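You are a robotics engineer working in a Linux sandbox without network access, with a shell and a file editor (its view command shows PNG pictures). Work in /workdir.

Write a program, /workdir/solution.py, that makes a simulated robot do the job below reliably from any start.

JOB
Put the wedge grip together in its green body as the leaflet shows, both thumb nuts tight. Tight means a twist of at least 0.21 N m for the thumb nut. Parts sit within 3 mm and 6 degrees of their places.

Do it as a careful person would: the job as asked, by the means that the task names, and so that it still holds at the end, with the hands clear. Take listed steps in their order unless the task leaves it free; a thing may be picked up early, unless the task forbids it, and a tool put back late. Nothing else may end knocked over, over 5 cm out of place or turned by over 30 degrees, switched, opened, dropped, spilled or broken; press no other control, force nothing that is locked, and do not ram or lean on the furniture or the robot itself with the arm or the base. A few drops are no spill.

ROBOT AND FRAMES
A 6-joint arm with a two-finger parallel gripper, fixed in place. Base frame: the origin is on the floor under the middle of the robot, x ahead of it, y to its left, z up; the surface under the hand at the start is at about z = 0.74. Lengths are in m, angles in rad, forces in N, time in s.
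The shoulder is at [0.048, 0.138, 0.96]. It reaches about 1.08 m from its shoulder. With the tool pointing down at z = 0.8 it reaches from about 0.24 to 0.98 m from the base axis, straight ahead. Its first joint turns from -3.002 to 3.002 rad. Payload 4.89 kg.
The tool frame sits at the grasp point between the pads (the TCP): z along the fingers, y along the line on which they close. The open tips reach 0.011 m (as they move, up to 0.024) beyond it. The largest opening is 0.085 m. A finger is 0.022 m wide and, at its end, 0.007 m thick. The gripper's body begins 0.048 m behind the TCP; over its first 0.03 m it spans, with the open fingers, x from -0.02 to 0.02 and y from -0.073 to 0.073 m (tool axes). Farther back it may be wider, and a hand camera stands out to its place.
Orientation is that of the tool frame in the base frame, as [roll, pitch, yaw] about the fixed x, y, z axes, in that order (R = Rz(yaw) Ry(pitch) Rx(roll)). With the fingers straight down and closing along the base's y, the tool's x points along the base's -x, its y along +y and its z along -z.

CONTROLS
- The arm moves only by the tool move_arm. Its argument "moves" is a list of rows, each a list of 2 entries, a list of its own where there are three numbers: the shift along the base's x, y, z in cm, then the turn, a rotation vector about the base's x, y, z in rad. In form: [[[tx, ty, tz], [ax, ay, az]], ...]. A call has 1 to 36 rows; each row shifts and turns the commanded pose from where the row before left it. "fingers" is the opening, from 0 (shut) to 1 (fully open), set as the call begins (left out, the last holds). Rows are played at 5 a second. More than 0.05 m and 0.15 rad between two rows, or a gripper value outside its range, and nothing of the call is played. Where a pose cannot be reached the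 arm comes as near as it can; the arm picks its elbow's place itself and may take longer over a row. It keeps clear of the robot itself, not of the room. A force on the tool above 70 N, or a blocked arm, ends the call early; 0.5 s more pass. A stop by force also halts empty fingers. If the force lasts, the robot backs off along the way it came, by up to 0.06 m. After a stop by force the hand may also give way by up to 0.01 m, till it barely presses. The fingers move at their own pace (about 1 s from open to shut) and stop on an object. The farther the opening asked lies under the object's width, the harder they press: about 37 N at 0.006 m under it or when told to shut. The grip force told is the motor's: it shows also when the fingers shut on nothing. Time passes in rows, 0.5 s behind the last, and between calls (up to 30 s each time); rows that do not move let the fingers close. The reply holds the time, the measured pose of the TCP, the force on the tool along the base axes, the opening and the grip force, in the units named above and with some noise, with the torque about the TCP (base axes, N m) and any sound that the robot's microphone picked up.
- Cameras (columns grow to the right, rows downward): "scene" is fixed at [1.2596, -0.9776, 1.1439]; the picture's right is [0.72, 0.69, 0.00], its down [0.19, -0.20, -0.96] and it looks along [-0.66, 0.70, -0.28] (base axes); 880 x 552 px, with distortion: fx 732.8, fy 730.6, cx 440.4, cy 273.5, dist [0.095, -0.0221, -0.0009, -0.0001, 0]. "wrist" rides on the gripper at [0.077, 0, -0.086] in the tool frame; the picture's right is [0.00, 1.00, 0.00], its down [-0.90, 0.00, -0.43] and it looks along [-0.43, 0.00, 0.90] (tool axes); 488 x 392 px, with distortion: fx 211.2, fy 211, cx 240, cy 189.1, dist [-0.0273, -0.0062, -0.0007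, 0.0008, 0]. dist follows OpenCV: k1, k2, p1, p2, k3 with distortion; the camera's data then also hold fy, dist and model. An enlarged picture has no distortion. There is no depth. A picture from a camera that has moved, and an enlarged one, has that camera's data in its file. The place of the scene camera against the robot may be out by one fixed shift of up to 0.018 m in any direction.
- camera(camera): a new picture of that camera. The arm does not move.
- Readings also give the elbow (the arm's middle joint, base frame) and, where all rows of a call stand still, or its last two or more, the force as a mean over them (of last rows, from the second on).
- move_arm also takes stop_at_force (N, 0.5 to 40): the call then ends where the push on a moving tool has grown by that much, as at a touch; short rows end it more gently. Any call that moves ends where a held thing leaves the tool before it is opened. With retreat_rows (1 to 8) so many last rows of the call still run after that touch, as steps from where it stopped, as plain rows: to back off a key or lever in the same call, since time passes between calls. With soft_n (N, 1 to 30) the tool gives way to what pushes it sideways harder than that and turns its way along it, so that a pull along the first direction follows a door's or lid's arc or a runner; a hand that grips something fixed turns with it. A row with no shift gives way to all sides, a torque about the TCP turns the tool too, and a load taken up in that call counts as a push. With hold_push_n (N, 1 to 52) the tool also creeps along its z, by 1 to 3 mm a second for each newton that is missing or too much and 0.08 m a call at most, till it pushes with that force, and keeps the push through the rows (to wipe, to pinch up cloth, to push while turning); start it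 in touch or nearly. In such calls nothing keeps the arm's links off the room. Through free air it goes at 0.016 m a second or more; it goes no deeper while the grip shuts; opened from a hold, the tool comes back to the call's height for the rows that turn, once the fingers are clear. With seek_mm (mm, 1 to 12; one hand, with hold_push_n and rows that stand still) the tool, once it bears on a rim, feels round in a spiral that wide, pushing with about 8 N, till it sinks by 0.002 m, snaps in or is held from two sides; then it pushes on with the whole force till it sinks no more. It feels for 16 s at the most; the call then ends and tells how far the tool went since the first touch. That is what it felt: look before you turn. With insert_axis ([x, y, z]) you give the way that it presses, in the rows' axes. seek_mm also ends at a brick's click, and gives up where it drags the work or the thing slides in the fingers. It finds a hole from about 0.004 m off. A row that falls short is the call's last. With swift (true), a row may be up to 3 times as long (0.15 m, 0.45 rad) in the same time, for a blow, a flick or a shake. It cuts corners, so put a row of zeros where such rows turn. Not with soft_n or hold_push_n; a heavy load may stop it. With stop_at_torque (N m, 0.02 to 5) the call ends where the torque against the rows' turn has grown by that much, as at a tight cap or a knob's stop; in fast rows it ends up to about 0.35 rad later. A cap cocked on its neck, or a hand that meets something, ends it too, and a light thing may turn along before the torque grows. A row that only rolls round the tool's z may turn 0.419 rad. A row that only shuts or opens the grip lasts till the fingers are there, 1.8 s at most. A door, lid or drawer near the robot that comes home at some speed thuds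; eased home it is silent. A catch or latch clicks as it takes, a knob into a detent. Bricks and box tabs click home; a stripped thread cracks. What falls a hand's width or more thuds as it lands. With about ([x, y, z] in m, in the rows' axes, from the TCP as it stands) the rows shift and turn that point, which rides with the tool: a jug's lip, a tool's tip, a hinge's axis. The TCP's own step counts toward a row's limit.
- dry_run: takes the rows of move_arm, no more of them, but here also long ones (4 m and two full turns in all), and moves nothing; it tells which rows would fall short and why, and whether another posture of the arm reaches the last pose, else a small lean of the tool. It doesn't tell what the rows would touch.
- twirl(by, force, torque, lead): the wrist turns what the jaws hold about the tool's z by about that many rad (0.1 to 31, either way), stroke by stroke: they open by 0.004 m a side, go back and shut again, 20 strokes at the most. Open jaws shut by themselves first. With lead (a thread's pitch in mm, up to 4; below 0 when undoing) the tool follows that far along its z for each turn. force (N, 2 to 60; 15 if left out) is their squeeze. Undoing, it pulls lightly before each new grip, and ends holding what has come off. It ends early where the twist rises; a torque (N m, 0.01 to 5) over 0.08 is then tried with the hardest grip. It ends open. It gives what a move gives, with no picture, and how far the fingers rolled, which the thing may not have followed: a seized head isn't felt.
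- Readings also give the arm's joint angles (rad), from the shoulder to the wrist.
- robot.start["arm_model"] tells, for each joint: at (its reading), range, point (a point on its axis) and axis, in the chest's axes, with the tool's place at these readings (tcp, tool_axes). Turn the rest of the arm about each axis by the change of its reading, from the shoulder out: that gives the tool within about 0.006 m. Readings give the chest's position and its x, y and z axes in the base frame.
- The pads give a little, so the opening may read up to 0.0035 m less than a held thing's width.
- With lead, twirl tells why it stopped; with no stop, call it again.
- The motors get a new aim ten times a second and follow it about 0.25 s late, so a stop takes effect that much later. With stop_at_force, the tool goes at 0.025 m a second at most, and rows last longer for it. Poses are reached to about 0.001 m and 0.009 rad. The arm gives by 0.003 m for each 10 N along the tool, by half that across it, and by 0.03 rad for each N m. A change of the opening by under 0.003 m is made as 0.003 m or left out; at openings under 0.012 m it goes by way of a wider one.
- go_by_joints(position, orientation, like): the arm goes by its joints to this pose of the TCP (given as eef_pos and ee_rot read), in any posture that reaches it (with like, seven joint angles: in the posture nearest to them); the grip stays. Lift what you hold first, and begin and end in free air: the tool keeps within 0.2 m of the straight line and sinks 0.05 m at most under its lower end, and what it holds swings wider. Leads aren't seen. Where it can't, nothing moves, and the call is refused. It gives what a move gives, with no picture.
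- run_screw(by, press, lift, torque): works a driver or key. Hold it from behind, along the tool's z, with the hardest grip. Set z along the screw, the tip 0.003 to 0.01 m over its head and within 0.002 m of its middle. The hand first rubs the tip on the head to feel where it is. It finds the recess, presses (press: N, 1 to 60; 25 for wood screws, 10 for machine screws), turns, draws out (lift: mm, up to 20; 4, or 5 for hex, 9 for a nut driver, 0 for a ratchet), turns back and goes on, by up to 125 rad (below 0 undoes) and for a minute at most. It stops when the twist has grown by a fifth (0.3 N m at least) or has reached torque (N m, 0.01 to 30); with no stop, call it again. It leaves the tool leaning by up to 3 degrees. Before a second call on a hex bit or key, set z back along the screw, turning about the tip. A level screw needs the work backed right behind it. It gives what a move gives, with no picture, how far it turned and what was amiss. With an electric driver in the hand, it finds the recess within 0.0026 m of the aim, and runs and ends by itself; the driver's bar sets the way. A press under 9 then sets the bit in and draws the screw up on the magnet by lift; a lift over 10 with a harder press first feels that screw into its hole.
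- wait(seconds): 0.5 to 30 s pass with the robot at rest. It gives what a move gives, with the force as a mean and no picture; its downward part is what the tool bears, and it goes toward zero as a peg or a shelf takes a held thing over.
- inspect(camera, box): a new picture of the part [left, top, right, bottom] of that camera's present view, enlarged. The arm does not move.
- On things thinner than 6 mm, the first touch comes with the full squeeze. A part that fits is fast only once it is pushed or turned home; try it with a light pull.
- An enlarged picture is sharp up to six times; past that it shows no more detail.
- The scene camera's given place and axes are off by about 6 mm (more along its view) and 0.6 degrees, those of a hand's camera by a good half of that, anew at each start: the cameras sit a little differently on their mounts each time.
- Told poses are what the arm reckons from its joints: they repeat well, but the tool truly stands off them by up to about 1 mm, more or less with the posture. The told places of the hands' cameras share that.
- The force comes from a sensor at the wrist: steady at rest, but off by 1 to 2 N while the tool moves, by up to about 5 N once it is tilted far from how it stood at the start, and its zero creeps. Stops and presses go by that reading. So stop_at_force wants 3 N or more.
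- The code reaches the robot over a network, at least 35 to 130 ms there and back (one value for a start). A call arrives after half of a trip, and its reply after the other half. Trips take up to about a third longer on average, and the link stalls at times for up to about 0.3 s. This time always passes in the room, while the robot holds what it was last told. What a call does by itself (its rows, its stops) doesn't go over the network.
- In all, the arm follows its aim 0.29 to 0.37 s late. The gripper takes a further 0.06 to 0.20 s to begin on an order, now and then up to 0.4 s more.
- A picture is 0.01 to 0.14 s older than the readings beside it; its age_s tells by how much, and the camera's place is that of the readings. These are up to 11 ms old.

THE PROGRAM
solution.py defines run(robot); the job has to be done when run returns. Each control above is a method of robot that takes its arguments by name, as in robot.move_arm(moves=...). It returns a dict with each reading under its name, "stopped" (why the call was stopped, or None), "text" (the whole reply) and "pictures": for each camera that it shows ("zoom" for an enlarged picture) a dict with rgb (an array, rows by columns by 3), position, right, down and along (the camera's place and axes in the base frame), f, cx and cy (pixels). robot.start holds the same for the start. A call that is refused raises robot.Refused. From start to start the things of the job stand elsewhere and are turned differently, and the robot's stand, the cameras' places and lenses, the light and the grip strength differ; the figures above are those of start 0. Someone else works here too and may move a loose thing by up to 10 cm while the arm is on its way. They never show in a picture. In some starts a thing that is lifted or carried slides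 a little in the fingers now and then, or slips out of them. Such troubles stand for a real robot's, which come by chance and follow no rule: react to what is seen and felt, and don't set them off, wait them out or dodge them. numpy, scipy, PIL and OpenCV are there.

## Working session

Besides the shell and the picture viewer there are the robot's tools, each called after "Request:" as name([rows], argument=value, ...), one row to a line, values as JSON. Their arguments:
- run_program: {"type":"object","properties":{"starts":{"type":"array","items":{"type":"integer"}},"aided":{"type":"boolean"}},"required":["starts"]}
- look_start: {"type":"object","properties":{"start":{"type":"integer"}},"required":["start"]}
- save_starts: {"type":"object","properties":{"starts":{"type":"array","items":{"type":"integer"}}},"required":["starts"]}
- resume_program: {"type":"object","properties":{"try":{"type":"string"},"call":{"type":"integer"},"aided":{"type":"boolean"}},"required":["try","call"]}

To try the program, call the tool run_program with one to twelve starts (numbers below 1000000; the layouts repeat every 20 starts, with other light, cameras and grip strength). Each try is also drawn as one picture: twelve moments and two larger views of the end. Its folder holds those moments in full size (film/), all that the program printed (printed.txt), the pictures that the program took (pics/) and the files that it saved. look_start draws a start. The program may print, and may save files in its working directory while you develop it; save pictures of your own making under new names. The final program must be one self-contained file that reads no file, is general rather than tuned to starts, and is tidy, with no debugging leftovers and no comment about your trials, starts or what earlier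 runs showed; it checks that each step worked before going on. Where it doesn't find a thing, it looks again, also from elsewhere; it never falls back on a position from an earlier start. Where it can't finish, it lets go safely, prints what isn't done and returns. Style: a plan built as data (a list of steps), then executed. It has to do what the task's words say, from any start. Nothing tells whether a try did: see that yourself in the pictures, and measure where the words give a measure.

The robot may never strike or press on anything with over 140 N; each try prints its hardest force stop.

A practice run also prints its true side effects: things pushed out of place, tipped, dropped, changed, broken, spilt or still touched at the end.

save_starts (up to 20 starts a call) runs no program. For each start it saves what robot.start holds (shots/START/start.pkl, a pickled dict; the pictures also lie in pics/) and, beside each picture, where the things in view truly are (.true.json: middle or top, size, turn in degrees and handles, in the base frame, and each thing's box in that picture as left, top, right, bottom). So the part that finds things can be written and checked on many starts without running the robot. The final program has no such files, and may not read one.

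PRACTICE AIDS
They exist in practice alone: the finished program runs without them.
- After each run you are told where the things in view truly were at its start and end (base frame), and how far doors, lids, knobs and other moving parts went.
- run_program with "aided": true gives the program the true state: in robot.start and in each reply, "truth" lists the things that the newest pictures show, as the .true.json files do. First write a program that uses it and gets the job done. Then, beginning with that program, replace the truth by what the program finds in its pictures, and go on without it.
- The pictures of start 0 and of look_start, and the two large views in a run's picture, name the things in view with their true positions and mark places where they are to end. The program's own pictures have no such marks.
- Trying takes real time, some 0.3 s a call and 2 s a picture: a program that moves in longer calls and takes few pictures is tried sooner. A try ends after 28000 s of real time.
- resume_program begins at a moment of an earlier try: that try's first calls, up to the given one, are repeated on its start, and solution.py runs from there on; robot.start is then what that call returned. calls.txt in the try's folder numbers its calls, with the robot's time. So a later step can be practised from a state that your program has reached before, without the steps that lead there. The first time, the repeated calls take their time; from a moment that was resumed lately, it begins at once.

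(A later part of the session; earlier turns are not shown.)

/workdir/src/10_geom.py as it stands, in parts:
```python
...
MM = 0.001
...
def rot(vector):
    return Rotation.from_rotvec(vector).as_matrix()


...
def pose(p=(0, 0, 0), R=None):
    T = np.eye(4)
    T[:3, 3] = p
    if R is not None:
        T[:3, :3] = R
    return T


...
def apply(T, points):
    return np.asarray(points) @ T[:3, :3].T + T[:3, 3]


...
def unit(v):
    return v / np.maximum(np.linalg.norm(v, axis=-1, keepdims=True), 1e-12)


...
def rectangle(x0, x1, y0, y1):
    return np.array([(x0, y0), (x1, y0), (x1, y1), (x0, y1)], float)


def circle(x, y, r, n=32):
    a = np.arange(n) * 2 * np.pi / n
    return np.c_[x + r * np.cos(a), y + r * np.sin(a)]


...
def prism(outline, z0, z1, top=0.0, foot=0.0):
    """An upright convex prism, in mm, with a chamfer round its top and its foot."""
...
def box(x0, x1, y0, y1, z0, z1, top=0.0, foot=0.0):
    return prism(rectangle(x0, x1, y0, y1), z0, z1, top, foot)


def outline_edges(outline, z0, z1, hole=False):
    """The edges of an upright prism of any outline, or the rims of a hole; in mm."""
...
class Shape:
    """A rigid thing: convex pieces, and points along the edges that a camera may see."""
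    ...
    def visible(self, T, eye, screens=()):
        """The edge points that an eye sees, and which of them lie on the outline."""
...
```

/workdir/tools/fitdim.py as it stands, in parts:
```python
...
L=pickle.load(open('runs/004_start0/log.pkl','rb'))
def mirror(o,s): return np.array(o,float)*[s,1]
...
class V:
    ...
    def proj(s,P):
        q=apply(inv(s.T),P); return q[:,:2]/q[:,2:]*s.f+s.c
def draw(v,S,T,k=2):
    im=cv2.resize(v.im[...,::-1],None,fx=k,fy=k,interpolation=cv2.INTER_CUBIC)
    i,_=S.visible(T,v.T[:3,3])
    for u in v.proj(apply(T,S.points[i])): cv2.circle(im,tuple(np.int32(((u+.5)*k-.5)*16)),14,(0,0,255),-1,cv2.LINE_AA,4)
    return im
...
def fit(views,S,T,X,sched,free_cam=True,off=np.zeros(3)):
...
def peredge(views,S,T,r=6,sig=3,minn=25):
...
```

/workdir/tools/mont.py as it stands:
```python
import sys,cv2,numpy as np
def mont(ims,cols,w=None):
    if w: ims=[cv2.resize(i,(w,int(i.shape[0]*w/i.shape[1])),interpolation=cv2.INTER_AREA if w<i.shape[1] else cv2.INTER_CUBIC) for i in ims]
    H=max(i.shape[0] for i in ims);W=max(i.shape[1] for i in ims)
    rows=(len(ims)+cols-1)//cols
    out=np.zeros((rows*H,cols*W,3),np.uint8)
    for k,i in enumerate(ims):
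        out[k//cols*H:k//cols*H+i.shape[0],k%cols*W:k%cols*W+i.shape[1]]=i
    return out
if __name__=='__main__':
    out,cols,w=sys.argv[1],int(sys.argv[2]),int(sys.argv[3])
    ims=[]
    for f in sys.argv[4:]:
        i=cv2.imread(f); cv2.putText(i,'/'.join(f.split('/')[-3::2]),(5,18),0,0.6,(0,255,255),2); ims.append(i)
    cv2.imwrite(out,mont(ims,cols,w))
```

View /workdir/view/a.png

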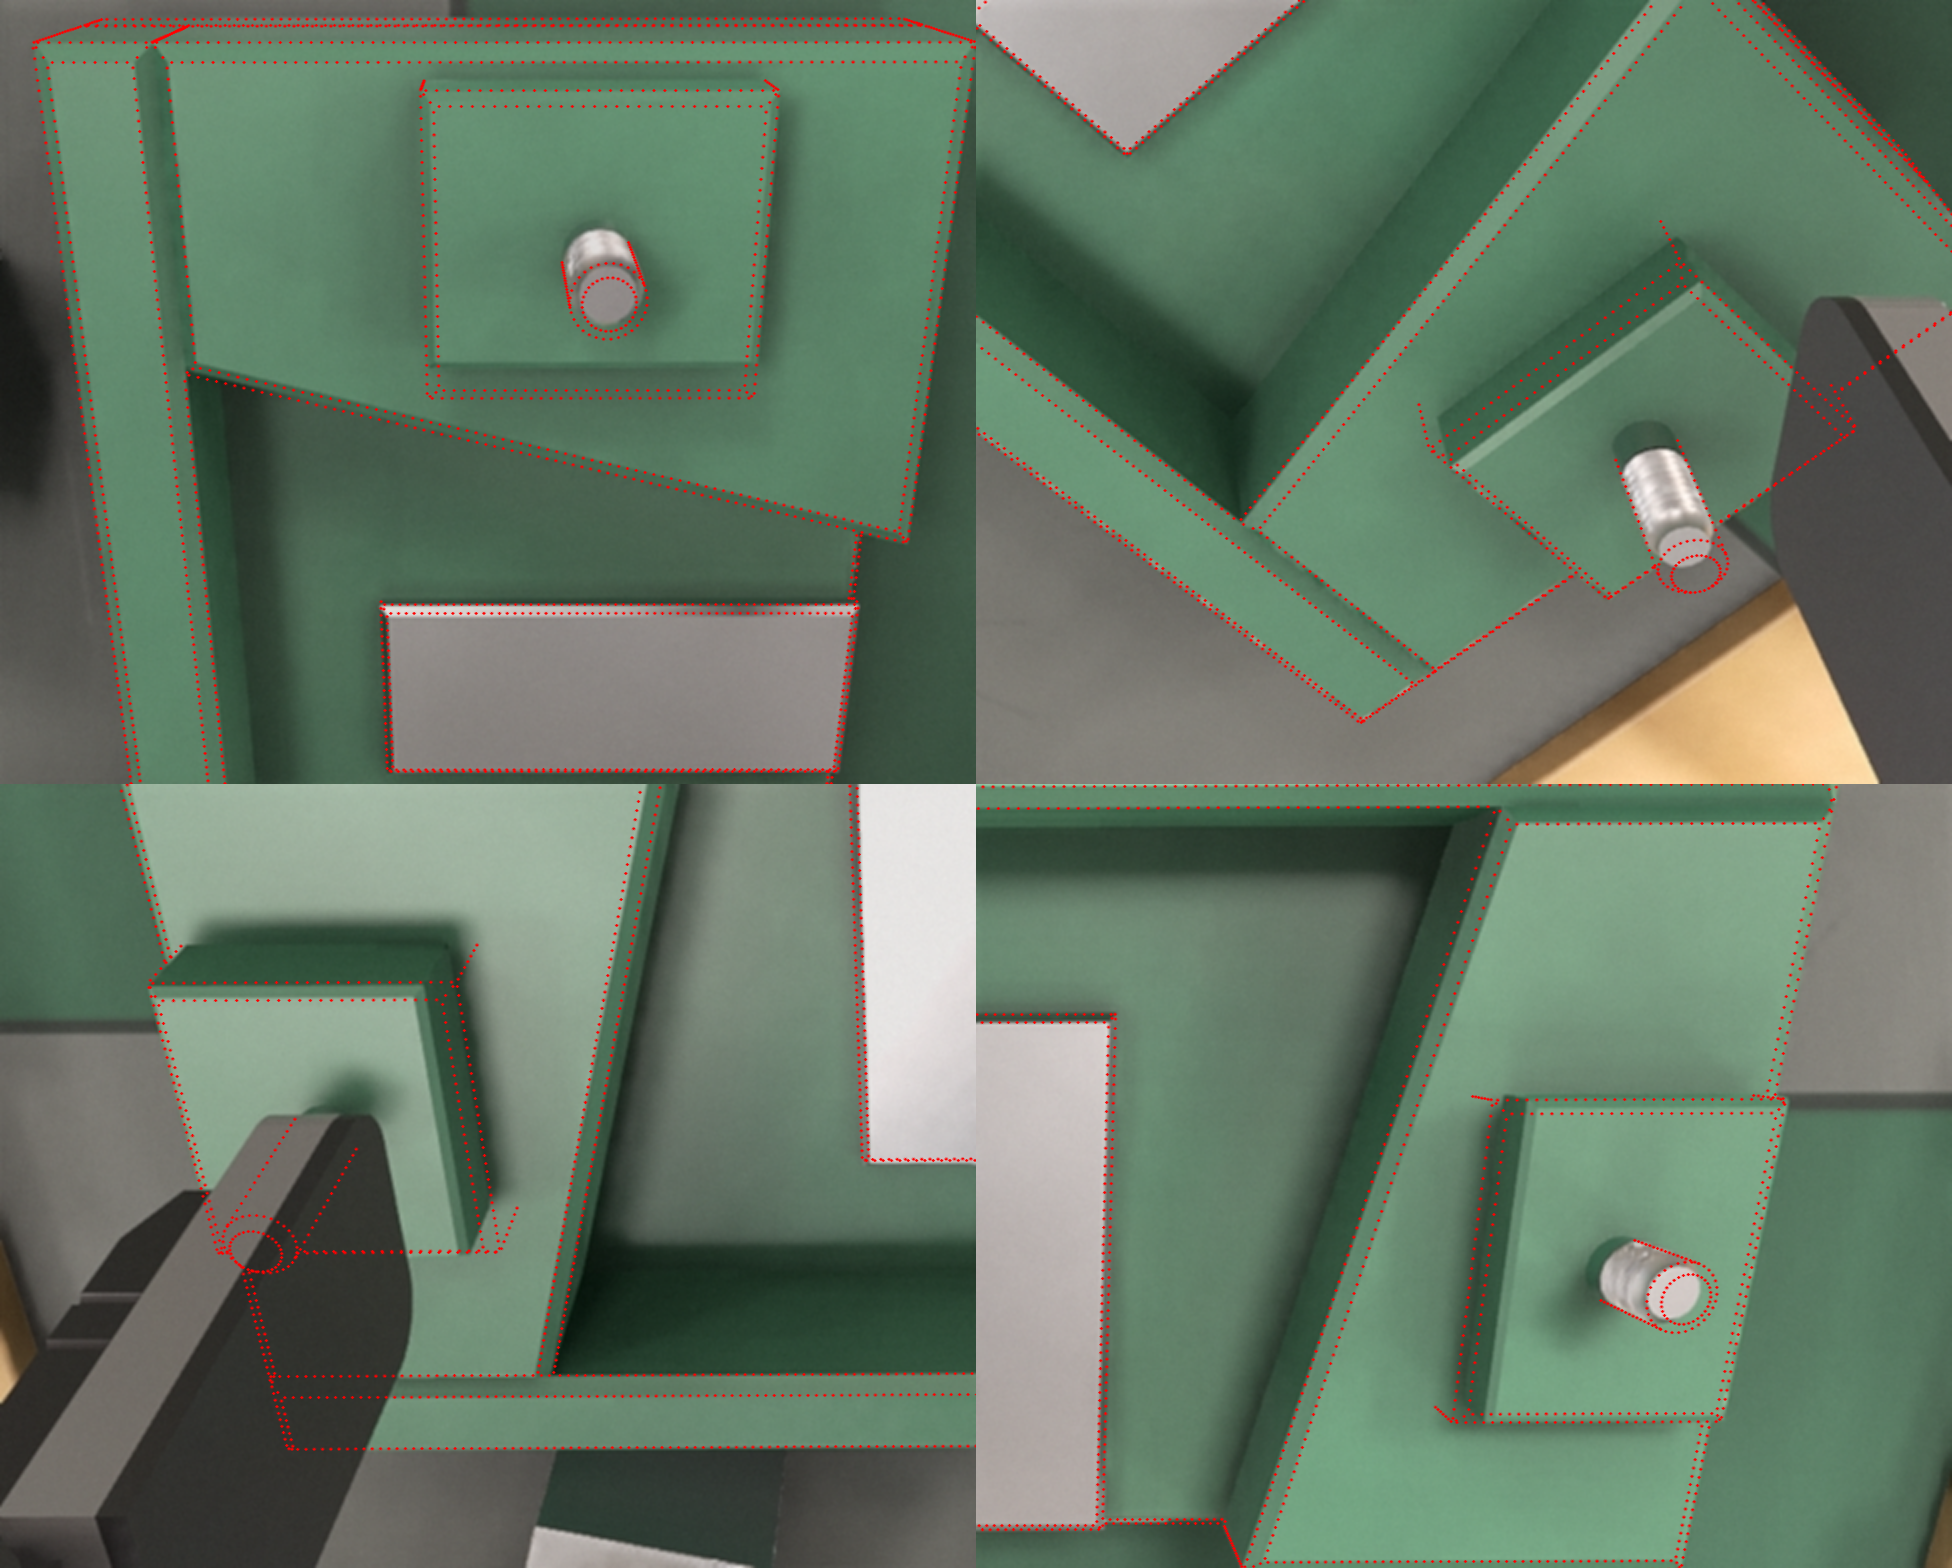

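```bash
cd /workdir; cat > tools/fd2.py <<'EOF'
src=open('tools/fitdim.py').read().split("if __name__")[0]; exec(src)
def body():
    H=[box(-100,100,-55.5,55.5,0,14,1,1),box(-100,100,41.5,55.5,14,38,2),box(-15.5,15.5,-55.5,19,14,17,1.2)]
    for s in(1,-1):
        H+= [prism(mirror([(35.2,-55.5),(100,-55.5),(100,41.5),(59.4,41.5)],s),14,38,2),prism(mirror(rectangle(64,96,-30.6,9.4),s),38,49,1.5),prism(circle(78*s,-10.6,4),49,68.6,1.0)]
    return Shape(H)
S=body(); views=[V(l) for l in L if l['tag']=='body']
T,X=pickle.load(open('view/TX.pkl','rb')); T[2,3]=0.7403
T,X=fit(views,S,T,X,[(8,3),(6,2),(5,1.5),(5,1.2)])
pickle.dump((T,X),open('view/TX2.pkl','wb'))
peredge(views,S,T,minn=60)
EOF
export OMP_NUM_THREADS=1 OPENBLAS_NUM_THREADS=1; time python3 tools/fd2.py
```

```text
med 0.48087011525117773 T [ 0.59976 -0.24982  0.73435] [-0.11 -0.27 90.01] X [-0.91 -3.21 10.94] [-0.2    0.013  0.202]
[-100.   -0.    1.] [0. 1. 0.] 92 off [ 0.11 -0.    0.01] med 0.05
[-100.   -0.   13.] [0. 1. 0.] 92 off [-0.78  0.   -0.06] med 0.09
[ -0.  -55.5   1. ] [1. 0. 0.] 378 off [0.   0.04 0.38] med 0.28
[ -0.  -55.5  13. ] [1. 0. 0.] 1028 off [ 0.   -0.06 -1.04] med 0.58
[  0.  -54.5  14. ] [1. 0. 0.] 734 off [-0.   -0.64 -0.91] med 0.44
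[ 0.  55.5  1. ] [-1.  0.  0.] 440 off [ 0.    0.15 -0.11] med 0.34
[ 0.  55.5 13. ] [-1.  0.  0.] 419 off [ 0.    0.75 -0.04] med 1.14
[100.  -0.   1.] [0. 1. 0.] 92 off [ 0.03  0.   -0.  ] med 0.1
[100.  -0.  13.] [0. 1. 0.] 91 off [-0.11 -0.    0.01] med 0.26
[-100.    48.5   36. ] [0. 1. 0.] 112 off [ 0.09 -0.   -0.02] med 0.39
[-98.   48.5  38. ] [0. 1. 0.] 98 off [ 0.07 -0.    0.13] med 0.35
[-0.  41.5 36. ] [1. 0. 0.] 2663 off [ 0.   -0.06 -0.21] med 0.24
[-0.  43.5 38. ] [1. 0. 0.] 3471 off [ 0.   -0.05 -0.14] med 0.21
[ 0.  55.5 14. ] [-1.  0.  0.] 408 off [0.   0.27 0.01] med 1.52
[ 0.  53.5 38. ] [-1.  0.  0.] 3404 off [0.   0.02 0.09] med 0.28
[98.  48.5 38. ] [0. 1. 0.] 92 off [-0.03 -0.    0.1 ] med 0.3
[ 0.  55.5 36. ] [-1.  0.  0.] 3013 off [ 0.    0.11 -0.31] med 0.23
[100.   48.5  36. ] [0. 1. 0.] 92 off [ 0.03 -0.   -0.35] med 0.36
[-15.5 -18.3  15.8] [0. 1. 0.] 1764 off [ 0.34 -0.    0.17] med 0.76
[-14.3 -18.3  17. ] [0. 1. 0.] 1713 off [-0.04 -0.    0.91] med 0.24
[  0.  -55.5  15.8] [1. 0. 0.] 536 off [-0.   -0.05  0.15] med 0.44
[  0.  -55.5  14. ] [1. 0. 0.] 64 off [-0.    0.12  1.21] med 0.38
[  0.  -54.3  17. ] [1. 0. 0.] 493 off [-0.   -0.24  0.25] med 0.44
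[-0.  17.8 17. ] [-1.  0.  0.] 678 off [0.   0.2  0.73] med 0.31
[ 14.3 -18.3  17. ] [0. 1. 0.] 1702 off [0.12 0.   1.01] med 0.23
[-0.  19.  15.8] [-1.  0.  0.] 732 off [-0.   -0.94  1.72] med 0.41
[ 15.5 -18.3  15.8] [0. 1. 0.] 1753 off [-0.13 -0.    0.05] med 0.44
[47.3 -7.  36. ] [0.2 1.  0. ] 2252 off [ 0.01 -0.   -0.14] med 0.71
[ 35.2 -55.5  25. ] [0. 0. 1.] 320 off [-0.32  0.    0.  ] med 0.27
[ 36.5 -54.5  37. ] [0.7 0.5 0.5] 65 off [-0.37 -0.12  0.59] med 0.75
[49.4 -7.  38. ] [0.2 1.  0. ] 2124 off [ 0.04 -0.01 -0.01] med 0.64
[ 67.6 -55.5  36. ] [1. 0. 0.] 855 off [-0.   -0.22 -0.97] med 0.34
[ 67.6 -55.5  14. ] [1. 0. 0.] 95 off [ 0.   -0.73  0.55] med 0.26
[ 67.9 -53.5  38. ] [1. 0. 0.] 811 off [-0.   -0.04 -0.11] med 0.21
[100.  -7.  14.] [0. 1. 0.] 76 off [-0.03 -0.    0.  ] med 0.19
[79.5 39.5 38. ] [-1.  0.  0.] 532 off [-0.    0.1  -0.16] med 0.2
[98. -7. 38.] [0. 1. 0.] 726 off [-0.03 -0.    0.05] med 0.42
[100.  -7.  36.] [0. 1. 0.] 656 off [-0.03 -0.   -0.02] med 0.35
[ 64.  -10.6  47.5] [0. 1. 0.] 709 off [-0.13 -0.    0.45] med 0.26
[ 64.  -30.6  42.8] [0. 0. 1.] 115 off [ 0.06  0.12 -0.  ] med 0.22
[64.   9.4 42.8] [0. 0. 1.] 126 off [-0.04  0.07  0.  ] med 0.35
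[ 65.5 -10.6  49. ] [0. 1. 0.] 641 off [-0.59 -0.    0.04] med 0.32
[ 80.  -30.6  47.5] [1. 0. 0.] 481 off [ 0.    0.04 -0.12] med 0.71
[ 80.  -29.1  49. ] [1. 0. 0.] 448 off [-0.   -0.48 -0.27] med 0.33
[80.   7.9 49. ] [-1.  0.  0.] 437 off [-0.    0.59 -0.35] med 0.25
[ 94.5 -10.6  49. ] [0. 1. 0.] 435 off [0.4  0.   0.38] med 0.58
[80.   9.4 47.5] [-1.  0.  0.] 469 off [ 0.    0.08 -0.05] med 0.38
[ 96.  -10.6  47.5] [0. 1. 0.] 482 off [-0.18 -0.    0.86] med 0.48
[ 74.  -10.6  58.3] [0. 0. 1.] 60 off [-0.14 -0.09  0.  ] med 0.32
[78.  -6.6 58.3] [0. 0. 1.] 60 off [ 0.   -0.15  0.  ] med 0.55
[ 79.5 -14.3  58.3] [0. 0. 1.] 60 off [ 0.31  0.15 -0.  ] med 0.82
[79.5 -6.9 58.3] [0. 0. 1.] 60 off [0.02 0.08 0.  ] med 0.47
[-100.   -7.   36.] [0. 1. 0.] 680 off [ 0.05 -0.    0.04] med 0.19
[-100.   -7.   14.] [0. 1. 0.] 80 off [-0.85 -0.   -0.07] med 0.23
[-98.  -7.  38.] [0. 1. 0.] 678 off [0.11 0.   0.29] med 0.67
[-67.6 -55.5  36. ] [-1.  0.  0.] 931 off [ 0.   -0.06 -0.27] med 0.24
[-67.6 -55.5  14. ] [-1.  0.  0.] 140 off [-0.   -0.7   0.89] med 0.25
[-35.2 -55.5  25. ] [0. 0. 1.] 295 off [0.47 0.02 0.  ] med 0.34
[-67.9 -53.5  38. ] [-1.  0.  0.] 679 off [-0.   -1.91 -2.01] med 0.42
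[-36.5 -54.5  37. ] [-0.7  0.5  0.5] 63 off [-0.06 -0.05 -0.02] med 0.82
[-79.5  39.5  38. ] [1. 0. 0.] 527 off [ 0.    0.09 -0.2 ] med 0.21
[-49.4  -7.   38. ] [-0.2  1.   0. ] 1784 off [-0.   -0.   -0.13] med 0.74
[-47.3  -7.   36. ] [-0.2  1.   0. ] 2289 off [-0.02 -0.   -0.3 ] med 0.7
[-96.  -10.6  47.5] [0. 1. 0.] 464 off [0.07 0.   0.61] med 0.21
[-94.5 -10.6  49. ] [0. 1. 0.] 436 off [-0.57  0.    0.04] med 0.81
[-80.  -30.6  47.5] [-1.  0.  0.] 473 off [0.   0.02 0.32] med 0.28
[-64.  -30.6  42.8] [0. 0. 1.] 123 off [0.03 0.02 0.  ] med 0.29
[-80.  -29.1  49. ] [-1.  0.  0.] 387 off [-0.   -0.59  0.16] med 0.82
[-80.    7.9  49. ] [1. 0. 0.] 443 off [ 0.    0.61 -0.29] med 0.28
[-65.5 -10.6  49. ] [0. 1. 0.] 617 off [ 0.56 -0.   -0.13] med 0.25
[-80.    9.4  47.5] [1. 0. 0.] 482 off [ 0.    0.05 -0.25] med 0.46
[-64.    9.4  42.8] [0. 0. 1.] 139 off [0.02 0.1  0.  ] med 0.35
[-64.  -10.6  47.5] [0. 1. 0.] 717 off [0.16 0.   0.31] med 0.17
[-79.5 -14.3  58.3] [0. 0. 1.] 90 off [ 0.22 -0.13  0.  ] med 0.29
[-79.5  -6.9  58.3] [0. 0. 1.] 60 off [-0.43 -0.01 -0.  ] med 0.32
[-78.   -6.6  58.3] [0. 0. 1.] 60 off [-0.11  0.   -0.  ] med 0.29
[-76.5  -6.9  58.3] [0. 0. 1.] 67 off [-0.02 -0.08 -0.  ] med 0.36
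real	0m6.244s
user	0m5.915s
sys	0m0.303s
```

```bash
cd /workdir; cat > tools/fd3.py <<'EOF'
src=open('tools/fitdim.py').read().split("if __name__")[0]; exec(src)
def body():
    H=[box(-100,100,-55.5,55.5,0,14,1,1),box(-100,100,41.5,55.5,14,38,2),box(-15.4,15.4,-55.5,19,14,18,1.2)]
    for s in(1,-1):
        H+= [prism(mirror([(35.1,-55.5),(100,-55.5),(100,41.5),(59.4,41.5)],s),14,38,2),prism(mirror(rectangle(64,96,-30.55,9.45),s),38,49,1.0),prism(circle(78*s,-10.55,4),49,68.6,1.0)]
    return Shape(H)
S=body(); views=[V(l) for l in L if l['tag']=='body']
T,X=pickle.load(open('view/TX2.pkl','rb'))
dz=0.74-T[2,3]; T[2,3]+=dz; X[:3,3]+=views[0].told[:3,:3].T@[0,0,dz]
print(X[:3,3])
T,_=fit(views,S,T,X,[(5,1.5),(5,1.2)],free_cam=False)
pickle.dump((T,X),open('view/TX3.pkl','wb'))
def carrier():
    o=[(0,-30),(22.5,-30),(37.5,30),(0,30),(0,8),(7,12),(7,-12),(0,-8)]
    H=[prism([(7,-30),(22.5,-30),(37.5,30),(7,30)],0,34),prism([(0,8),(7,12),(7,30),(0,30)],0,34),prism([(0,-8),(7,-12),(7,-30),(0,-30)],0,34)]
    return Shape(H,outline_edges(o,0,34),outline_edges(circle(16,0,5.5,16),0,34,True),step=0.7*MM)
def jaw():
    return Shape([box(-9,-.5,-20,20,0,39,.8,.8),prism([(-.5,-7),(6.5,-11.2),(6.5,11.2),(-.5,7)],0,39,1.2,1.2)],step=.6*MM)
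def plate():
    return Shape([box(-8,62,-22,22,0,5)],None,list(outline_edges(circle(0,0,6,16),0,5,True))+list(outline_edges(circle(46,0,4.5,16),0,5,True)),step=.7*MM)
def nut():
    return Shape([prism(circle(0,0,15,12),8,21),prism(circle(0,0,9,12),0,8)],None,outline_edges(circle(0,0,4.2,12),0,21,True),step=.5*MM)
def pin():
    return Shape([prism(circle(0,0,5,24),0,50,1,1)],step=.4*MM)
ims=[]
for tag,S,T in (('carrier',carrier(),pose([0.588,-0.563,0.765],rot([0,0,np.radians(-89)])@rot([np.pi,0,0]))@pose([-0.01875,0,-0.017])),
  ('jaw',jaw(),pose([0.765,-0.528,0.74],rot([0,0,np.radians(28)]))@pose([0.0015,0,0])),
  ('plate',plate(),pose([0.598,-0.045,0.758],rot([0,0,np.radians(90)]))@pose([-0.027,0,0])),
  ('nut',nut(),pose([0.66,0.065,0.748],rot([0,0,np.radians(90)]))),
  ('pin',pin(),pose([0.5,0.005,0.748]))):
    views=[V(l) for l in L if l['tag']==tag]
    print(tag)
    T,_=fit(views,S,T,X,[(25,15),(20,10),(15,6),(10,4),(8,3),(6,2)],free_cam=False)
    if tag not in('pin','nut'): peredge(views,S,T,8,4,minn=40)
    ims+=[draw(views[k],S,T,1.33) for k in (1,4)]
cv2.imwrite('view/a.png',mont(ims[:9],3))
EOF
export OMP_NUM_THREADS=1 OPENBLAS_NUM_THREADS=1; time python3 tools/fd3.py
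```

```text
[-0.00090276 -0.00077281  0.00583773]
med 0.4033185331637424 T [ 0.59965 -0.2498   0.73986] [ 2.000e-02 -1.700e-01  9.001e+01] X [-0.9  -0.77  5.84] [-0.2    0.013  0.202]
carrier
med 0.47051676683032395 T [ 0.58783 -0.54373  0.78025] [ 129.17 -125.33    0.33] X [-0.9  -0.77  5.84] [-0.2    0.013  0.202]
[ 11.2 -30.    0. ] [1. 0. 0.] 192 off [0.   0.01 0.05] med 0.3
[  0. -30.  17.] [0. 0. 1.] 48 off [0.1  0.14 0.  ] med 0.08
[30. -0.  0.] [0.2 1.  0. ] 528 off [-0.04  0.01 -0.  ] med 0.46
[30. -0. 34.] [0.2 1.  0. ] 81 off [ 0.01 -0.    0.01] med 0.29
[ 22.5 -30.   17. ] [0. 0. 1.] 48 off [-0.07  0.23 -0.  ] med 0.08
[18.8 30.   0. ] [-1.  0.  0.] 317 off [-0.   -0.01 -0.04] med 0.31
[18.8 30.  34. ] [-1.  0.  0.] 159 off [-0.   -0.01 -0.18] med 0.21
[37.5 30.  17. ] [0. 0. 1.] 192 off [-0.13  0.01  0.  ] med 0.17
[ 0. 19.  0.] [ 0. -1.  0.] 186 off [ 0.07 -0.   -0.01] med 0.29
[ 0. 30. 17.] [0. 0. 1.] 144 off [ 0.46  0.04 -0.  ] med 0.27
[ 3.5 10.   0. ] [0.9 0.5 0. ] 66 off [-0.1   0.18 -0.28] med 0.3
[ 0.  8. 17.] [0. 0. 1.] 156 off [ 0.31  0.04 -0.  ] med 0.34
[7. 0. 0.] [ 0. -1.  0.] 204 off [-0.41  0.    0.04] med 0.32
[  3.5 -10.    0. ] [-0.9  0.5  0. ] 66 off [-0.07 -0.12  0.04] med 0.25
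[  0. -19.   0.] [ 0. -1.  0.] 186 off [0.13 0.   0.01] med 0.28
[ 0. -8. 17.] [0. 0. 1.] 240 off [ 0.48 -0.23  0.  ] med 0.18
jaw
med 0.8541289712429581 T [ 0.76574 -0.52753  0.73823] [-0.45  0.64 27.85] X [-0.9  -0.77  5.84] [-0.2    0.013  0.202]
[-9.   0.   0.8] [0. 1. 0.] 264 off [-0.26 -0.    0.5 ] med 0.97
[-9.   0.  38.2] [0. 1. 0.] 396 off [-0.07 -0.   -0.68] med 0.65
[ -9.  -20.   19.5] [0. 0. 1.] 247 off [-0.02 -0.2  -0.  ] med 0.86
[-9.  20.  19.5] [0. 0. 1.] 308 off [-0.2  -0.04 -0.  ] med 1.27
[-8.2 -0.  39. ] [0. 1. 0.] 384 off [-0.    0.   -0.58] med 0.83
[ -4.8 -20.   38.2] [1. 0. 0.] 84 off [ 0.    0.07 -0.32] med 0.26
[ -0.5 -20.   19.5] [0. 0. 1.] 150 off [ 0.4  -0.36  0.  ] med 0.66
[ -4.8 -19.2  39. ] [1. 0. 0.] 66 off [ 0.   -0.03  0.15] med 1.01
[-4.8 19.2 39. ] [-1.  0.  0.] 66 off [0.   0.27 0.5 ] med 0.58
[-1.3 -0.  39. ] [0. 1. 0.] 360 off [ 0.66  0.   -0.36] med 0.69
[-4.8 20.   0.8] [-1.  0.  0.] 42 off [ 0.   -0.04 -0.51] med 0.26
[-4.8 20.  38.2] [-1.  0.  0.] 84 off [-0.    0.04 -0.06] med 0.38
[-0.5 20.  19.5] [0. 0. 1.] 172 off [ 0.93 -0.14 -0.  ] med 0.99
[-0.5  0.  38.2] [0. 1. 0.] 394 off [ 0.1   0.   -0.02] med 1.16
[ 0.7  0.  39. ] [0. 1. 0.] 100 off [-0.94  0.    0.47] med 0.2
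[ 3.  -9.1 37.8] [ 0.9 -0.5  0. ] 74 off [-0.03 -0.05 -0.25] med 0.74
[  6.5 -11.2  19.5] [0. 0. 1.] 190 off [-0.04 -0.5   0.  ] med 0.66
[ 3.   9.1 37.8] [-0.9 -0.5  0. ] 77 off [-0.06  0.1  -0.15] med 0.58
[ 6.5 11.2 19.5] [0. 0. 1.] 138 off [0.12 0.57 0.  ] med 0.98
[ 3.  -7.7 39. ] [ 0.9 -0.5  0. ] 47 off [-0.04 -0.06  0.16] med 0.74
[ 3.   7.7 39. ] [-0.9 -0.5  0. ] 48 off [-0.02  0.04  0.06] med 0.41
[ 5.3  0.  39. ] [0. 1. 0.] 148 off [ 0.   -0.   -0.05] med 0.3
[ 6.5 -0.  37.8] [0. 1. 0.] 222 off [-0.01 -0.   -0.41] med 0.74
plate
med 0.39982869755997397 T [ 0.59808 -0.07206  0.75598] [6.000e-02 1.400e-01 8.998e+01] X [-0.9  -0.77  5.84] [-0.2    0.013  0.202]
[-8. -0.  0.] [0. 1. 0.] 62 off [0.1  0.   0.05] med 0.3
[-8. -0.  5.] [0. 1. 0.] 310 off [ 0.06  0.   -0.12] med 0.37
[ 27. -22.   5.] [1. 0. 0.] 593 off [-0.    0.05  0.06] med 0.21
[27. 22.  0.] [-1.  0.  0.] 300 off [ 0.   -0.03  0.1 ] med 0.15
[62. -0.  0.] [0. 1. 0.] 62 off [-0.04 -0.    0.02] med 0.11
[27. 22.  5.] [-1.  0.  0.] 593 off [-0.    0.05  0.06] med 0.32
[62. -0.  5.] [0. 1. 0.] 372 off [-0.06 -0.   -0.06] med 0.35
nut
med 0.7123988933966516 T [0.66021 0.06515 0.74608] [ 6.0e-02 -4.8e-01  9.0e+01] X [-0.9  -0.77  5.84] [-0.2    0.013  0.202]
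pin
med 0.3311483924417027 T [0.49999 0.00526 0.74564] [ 0.07 -0.01  1.55] X [-0.9  -0.77  5.84] [-0.2    0.013  0.202]
real	0m6.071s
user	0m5.728s
sys	0m0.239s
```

View /workdir/view/a.png

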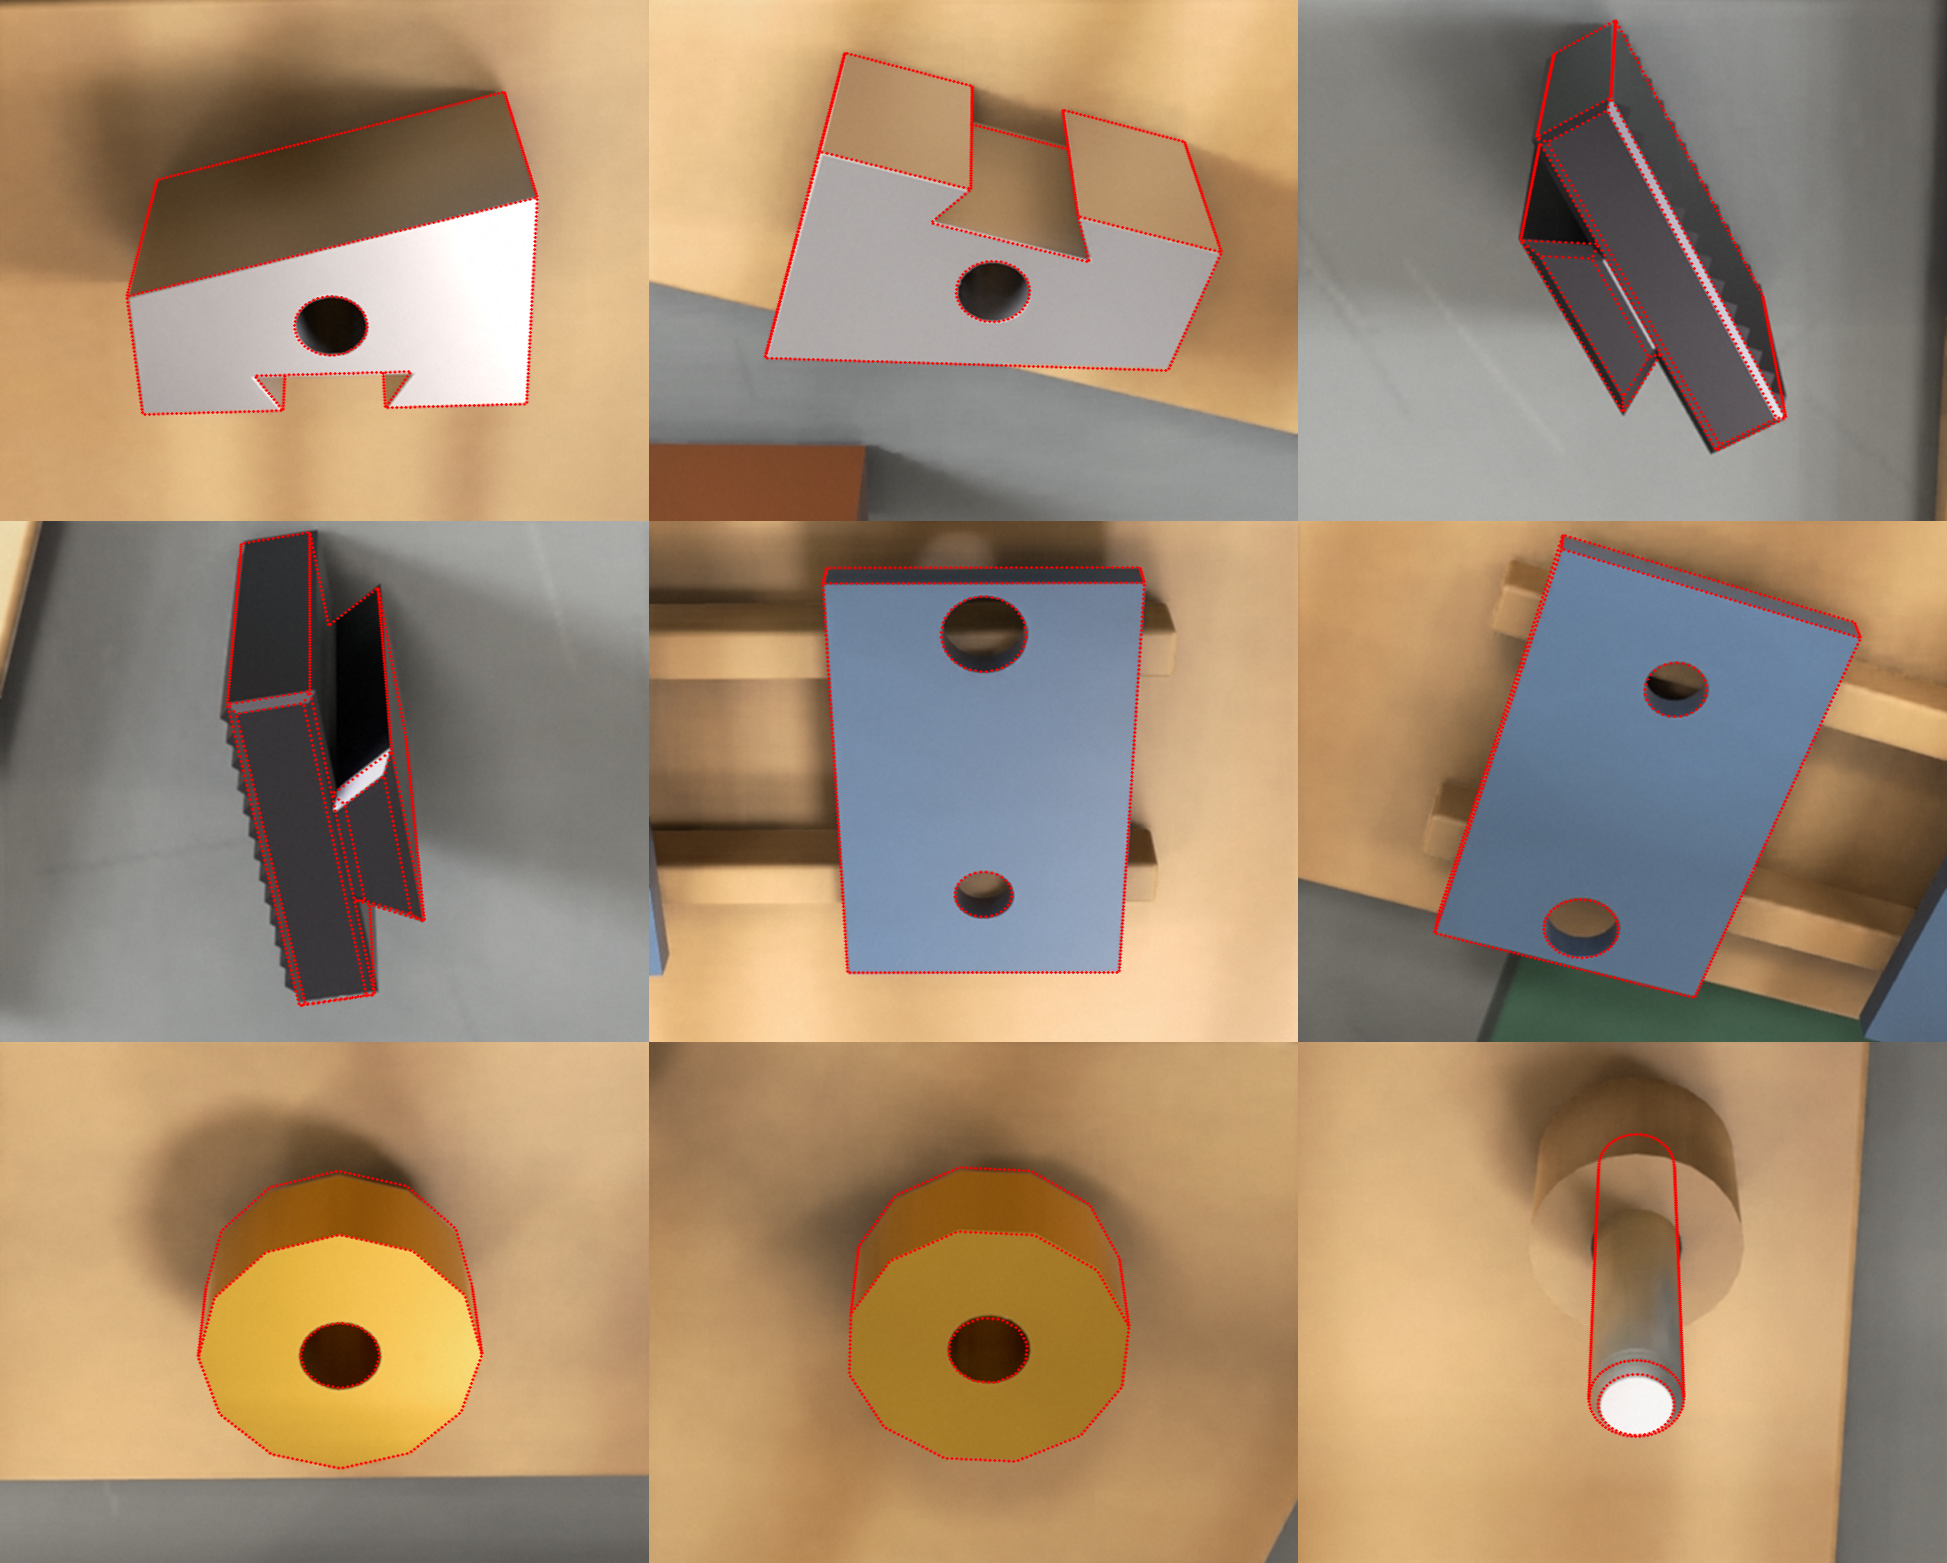

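```bash
cd /workdir; cat > tools/fd4.py <<'EOF'
src=open('tools/fitdim.py').read().split("if __name__")[0]; exec(src)
T,X=pickle.load(open('view/TX3.pkl','rb'))
v0=V(L[1]); X[:3,3]+=v0.told[:3,:3].T@[0,0,0.002]
def score(views,S,T):
    tot=0;cnt=0
    for v in views:
        i,rim=S.visible(T,v.T[:3,3])
        P=apply(T,S.points[i]); u=v.proj(P); t=unit(v.proj(P+1e-4*S.tangents[i]@T[:3,:3].T)-u); n=np.c_[-t[:,1],t[:,0]]
        xy=(u[:,None]+np.array([-.6,.6])[None,:,None]*n[:,None]).astype(np.float32)
        pr=cv2.remap(v.g,xy[...,0],xy[...,1],cv2.INTER_CUBIC,borderMode=cv2.BORDER_REPLICATE)
        g=np.linalg.norm(pr[:,0]-pr[:,1],axis=1); tot+=np.sqrt(g).sum(); cnt+=len(g)
    return tot/cnt
def opt(tag,make,p,T,rounds=3,span=1.0,pick=None):
    views=[V(l) for l in L if l['tag']==tag]
    if pick: views=[views[k] for k in pick]
    for r in range(rounds):
        T,_=fit(views,make(**p),T,X,[(15,8),(10,4),(6,2)] if r==0 else [(5,1.5)]*2,free_cam=False)
        for k in p:
            c=p[k]+np.linspace(-span,span,11)/(r+1)
            c=c[np.abs(c)>0.05]
            s=[score(views,make(**{**p,k:x}),T) for x in c]; p[k]=round(float(c[np.argmax(s)]),2)
        print(tag,p)
    return views,T
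def carrier(x0,d,w0,w1,hx,hr,n,w):
    o=[(x0,-30),(n,-30),(w,30),(x0,30),(x0,w0),(d,w1),(d,-w1),(x0,-w0)]
    H=[prism([(d,-30),(n,-30),(w,30),(d,30)],0,34),prism([(x0,w0),(d,w1),(d,30),(x0,30)],0,34),prism([(x0,-w0),(d,-w1),(d,-30),(x0,-30)],0,34)]
    return Shape(H,outline_edges(o,0,34),outline_edges(circle(hx,0,hr,24),0,34,True),step=0.7*MM)
def jaw(f,b,hw,h,c,w0,w1,d,ct,th):
    return Shape([box(f,b,-hw,hw,0,h,c,c),prism([(b-2,-w0+2*(w1-w0)/(d-b)),(d,-w1),(d,w1),(b-2,w0-2*(w1-w0)/(d-b))],0,th,ct,ct)],step=.6*MM)
def plate(r0,r1,x1):
    return Shape([box(-8,62,-22,22,0,5)],None,list(outline_edges(circle(0,0,r0,24),0,5,True))+list(outline_edges(circle(x1,0,r1,24),0,5,True)),step=.7*MM)
def nut(R,z,r):
    return Shape([prism(circle(0,0,R,12),z,21),prism(circle(0,0,9,12),0,z)],None,outline_edges(circle(0,0,r,24),0,21,True),step=.5*MM)
def pin(r,c):
    return Shape([prism(circle(0,0,r,24),22,50,c)],step=.4*MM)
def body(top,c,r,sx,sy,pw,py,pz,a,b):
    H=[box(-pw,pw,-55.5,py,14,pz,1.2)]
    for s in(1,-1):
        H+= [prism(circle(sx*s,sy,r,16),55,top,c)]
    H+=[box(-100,100,41.5,55.5,14,38,2)]+[prism(mirror([(a,-55.5),(100,-55.5),(100,41.5),(b,41.5)],s),14,38,2) for s in(1,-1)]
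    return Shape(H)
opt('carrier',carrier,dict(x0=0.1,d=6.7,w0=8,w1=12,hx=16,hr=5.5,n=22.5,w=37.5),pose([0.588,-0.563,0.765],rot([0,0,np.radians(-89)])@rot([np.pi,0,0]))@pose([-0.01875,0,-0.017]))
p=dict(f=-9,b=-.3,hw=20,h=38.7,c=.9,w0=7.2,w1=11.6,d=6.5,ct=1.2,th=38.7)
views,TJ=opt('jaw',jaw,p,pose([0.7657,-0.5275,0.74],rot([0,0,np.radians(28)])),rounds=4)
cv2.imwrite('view/a.png',mont([draw(views[k],jaw(**p),TJ,2) for k in (0,4)],2))
opt('plate',plate,dict(r0=6,r1=4.5,x1=46),pose([0.598,-0.072,0.758],rot([0,0,np.radians(90)])))
opt('nut',nut,dict(R=15,z=9,r=4.3),pose([0.66,0.065,0.748],rot([0,0,np.radians(90)])))
opt('pin',pin,dict(r=5,c=1),pose([0.5,0.005,0.748]))
T[2,3]+=0.002
opt('body',body,dict(top=66.6,c=1,r=4,sx=78,sy=-10.55,pw=15.4,py=19,pz=18,a=35.1,b=59.4),T,rounds=2,pick=[1,2,3,9,10,11,13,14,21,22,23,33,34,37,38])
EOF
export OMP_NUM_THREADS=1 OPENBLAS_NUM_THREADS=1; time python3 tools/fd4.py | grep -v "^med" ; python3 - <<'EOF'
EOF
```

```text
carrier {'x0': 0.1, 'd': 6.5, 'w0': 8.2, 'w1': 11.8, 'hx': 16.0, 'hr': 5.5, 'n': 22.5, 'w': 37.5}
carrier {'x0': 0.2, 'd': 6.5, 'w0': 8.2, 'w1': 11.9, 'hx': 16.0, 'hr': 5.4, 'n': 22.4, 'w': 37.5}
carrier {'x0': 0.2, 'd': 6.57, 'w0': 8.2, 'w1': 11.9, 'hx': 16.0, 'hr': 5.4, 'n': 22.4, 'w': 37.5}
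jaw {'f': -9.2, 'b': 0.1, 'hw': 20.0, 'h': 38.5, 'c': 0.1, 'w0': 7.2, 'w1': 11.6, 'd': 6.5, 'ct': 1.2, 'th': 38.7}
jaw {'f': -9.2, 'b': 0.1, 'hw': 20.0, 'h': 38.0, 'c': 0.1, 'w0': 7.2, 'w1': 11.5, 'd': 6.5, 'ct': 1.2, 'th': 38.9}
jaw {'f': -9.2, 'b': 0.17, 'hw': 20.0, 'h': 38.0, 'c': 0.1, 'w0': 7.33, 'w1': 11.5, 'd': 6.5, 'ct': 1.2, 'th': 39.03}
jaw {'f': -9.15, 'b': 0.17, 'hw': 19.95, 'h': 38.0, 'c': 0.05, 'w0': 7.33, 'w1': 11.5, 'd': 6.5, 'ct': 1.25, 'th': 39.08}
plate {'r0': 6.0, 'r1': 4.7, 'x1': 46.0}
plate {'r0': 6.0, 'r1': 4.6, 'x1': 46.0}
plate {'r0': 6.0, 'r1': 4.67, 'x1': 46.0}
nut {'R': 15.0, 'z': 9.0, 'r': 4.3}
nut {'R': 15.0, 'z': 8.9, 'r': 4.3}
nut {'R': 15.0, 'z': 9.03, 'r': 4.3}
pin {'r': 5.0, 'c': 1.2}
pin {'r': 5.0, 'c': 1.2}
pin {'r': 5.0, 'c': 1.13}
body {'top': 67.0, 'c': 1.0, 'r': 4.0, 'sx': 78.0, 'sy': -10.55, 'pw': 15.6, 'py': 19.2, 'pz': 17.8, 'a': 34.9, 'b': 59.8}
body {'top': 66.9, 'c': 0.9, 'r': 4.0, 'sx': 78.0, 'sy': -10.55, 'pw': 15.6, 'py': 19.1, 'pz': 17.9, 'a': 34.8, 'b': 59.9}
real	0m51.775s
user	0m51.456s
sys	0m0.152s
```

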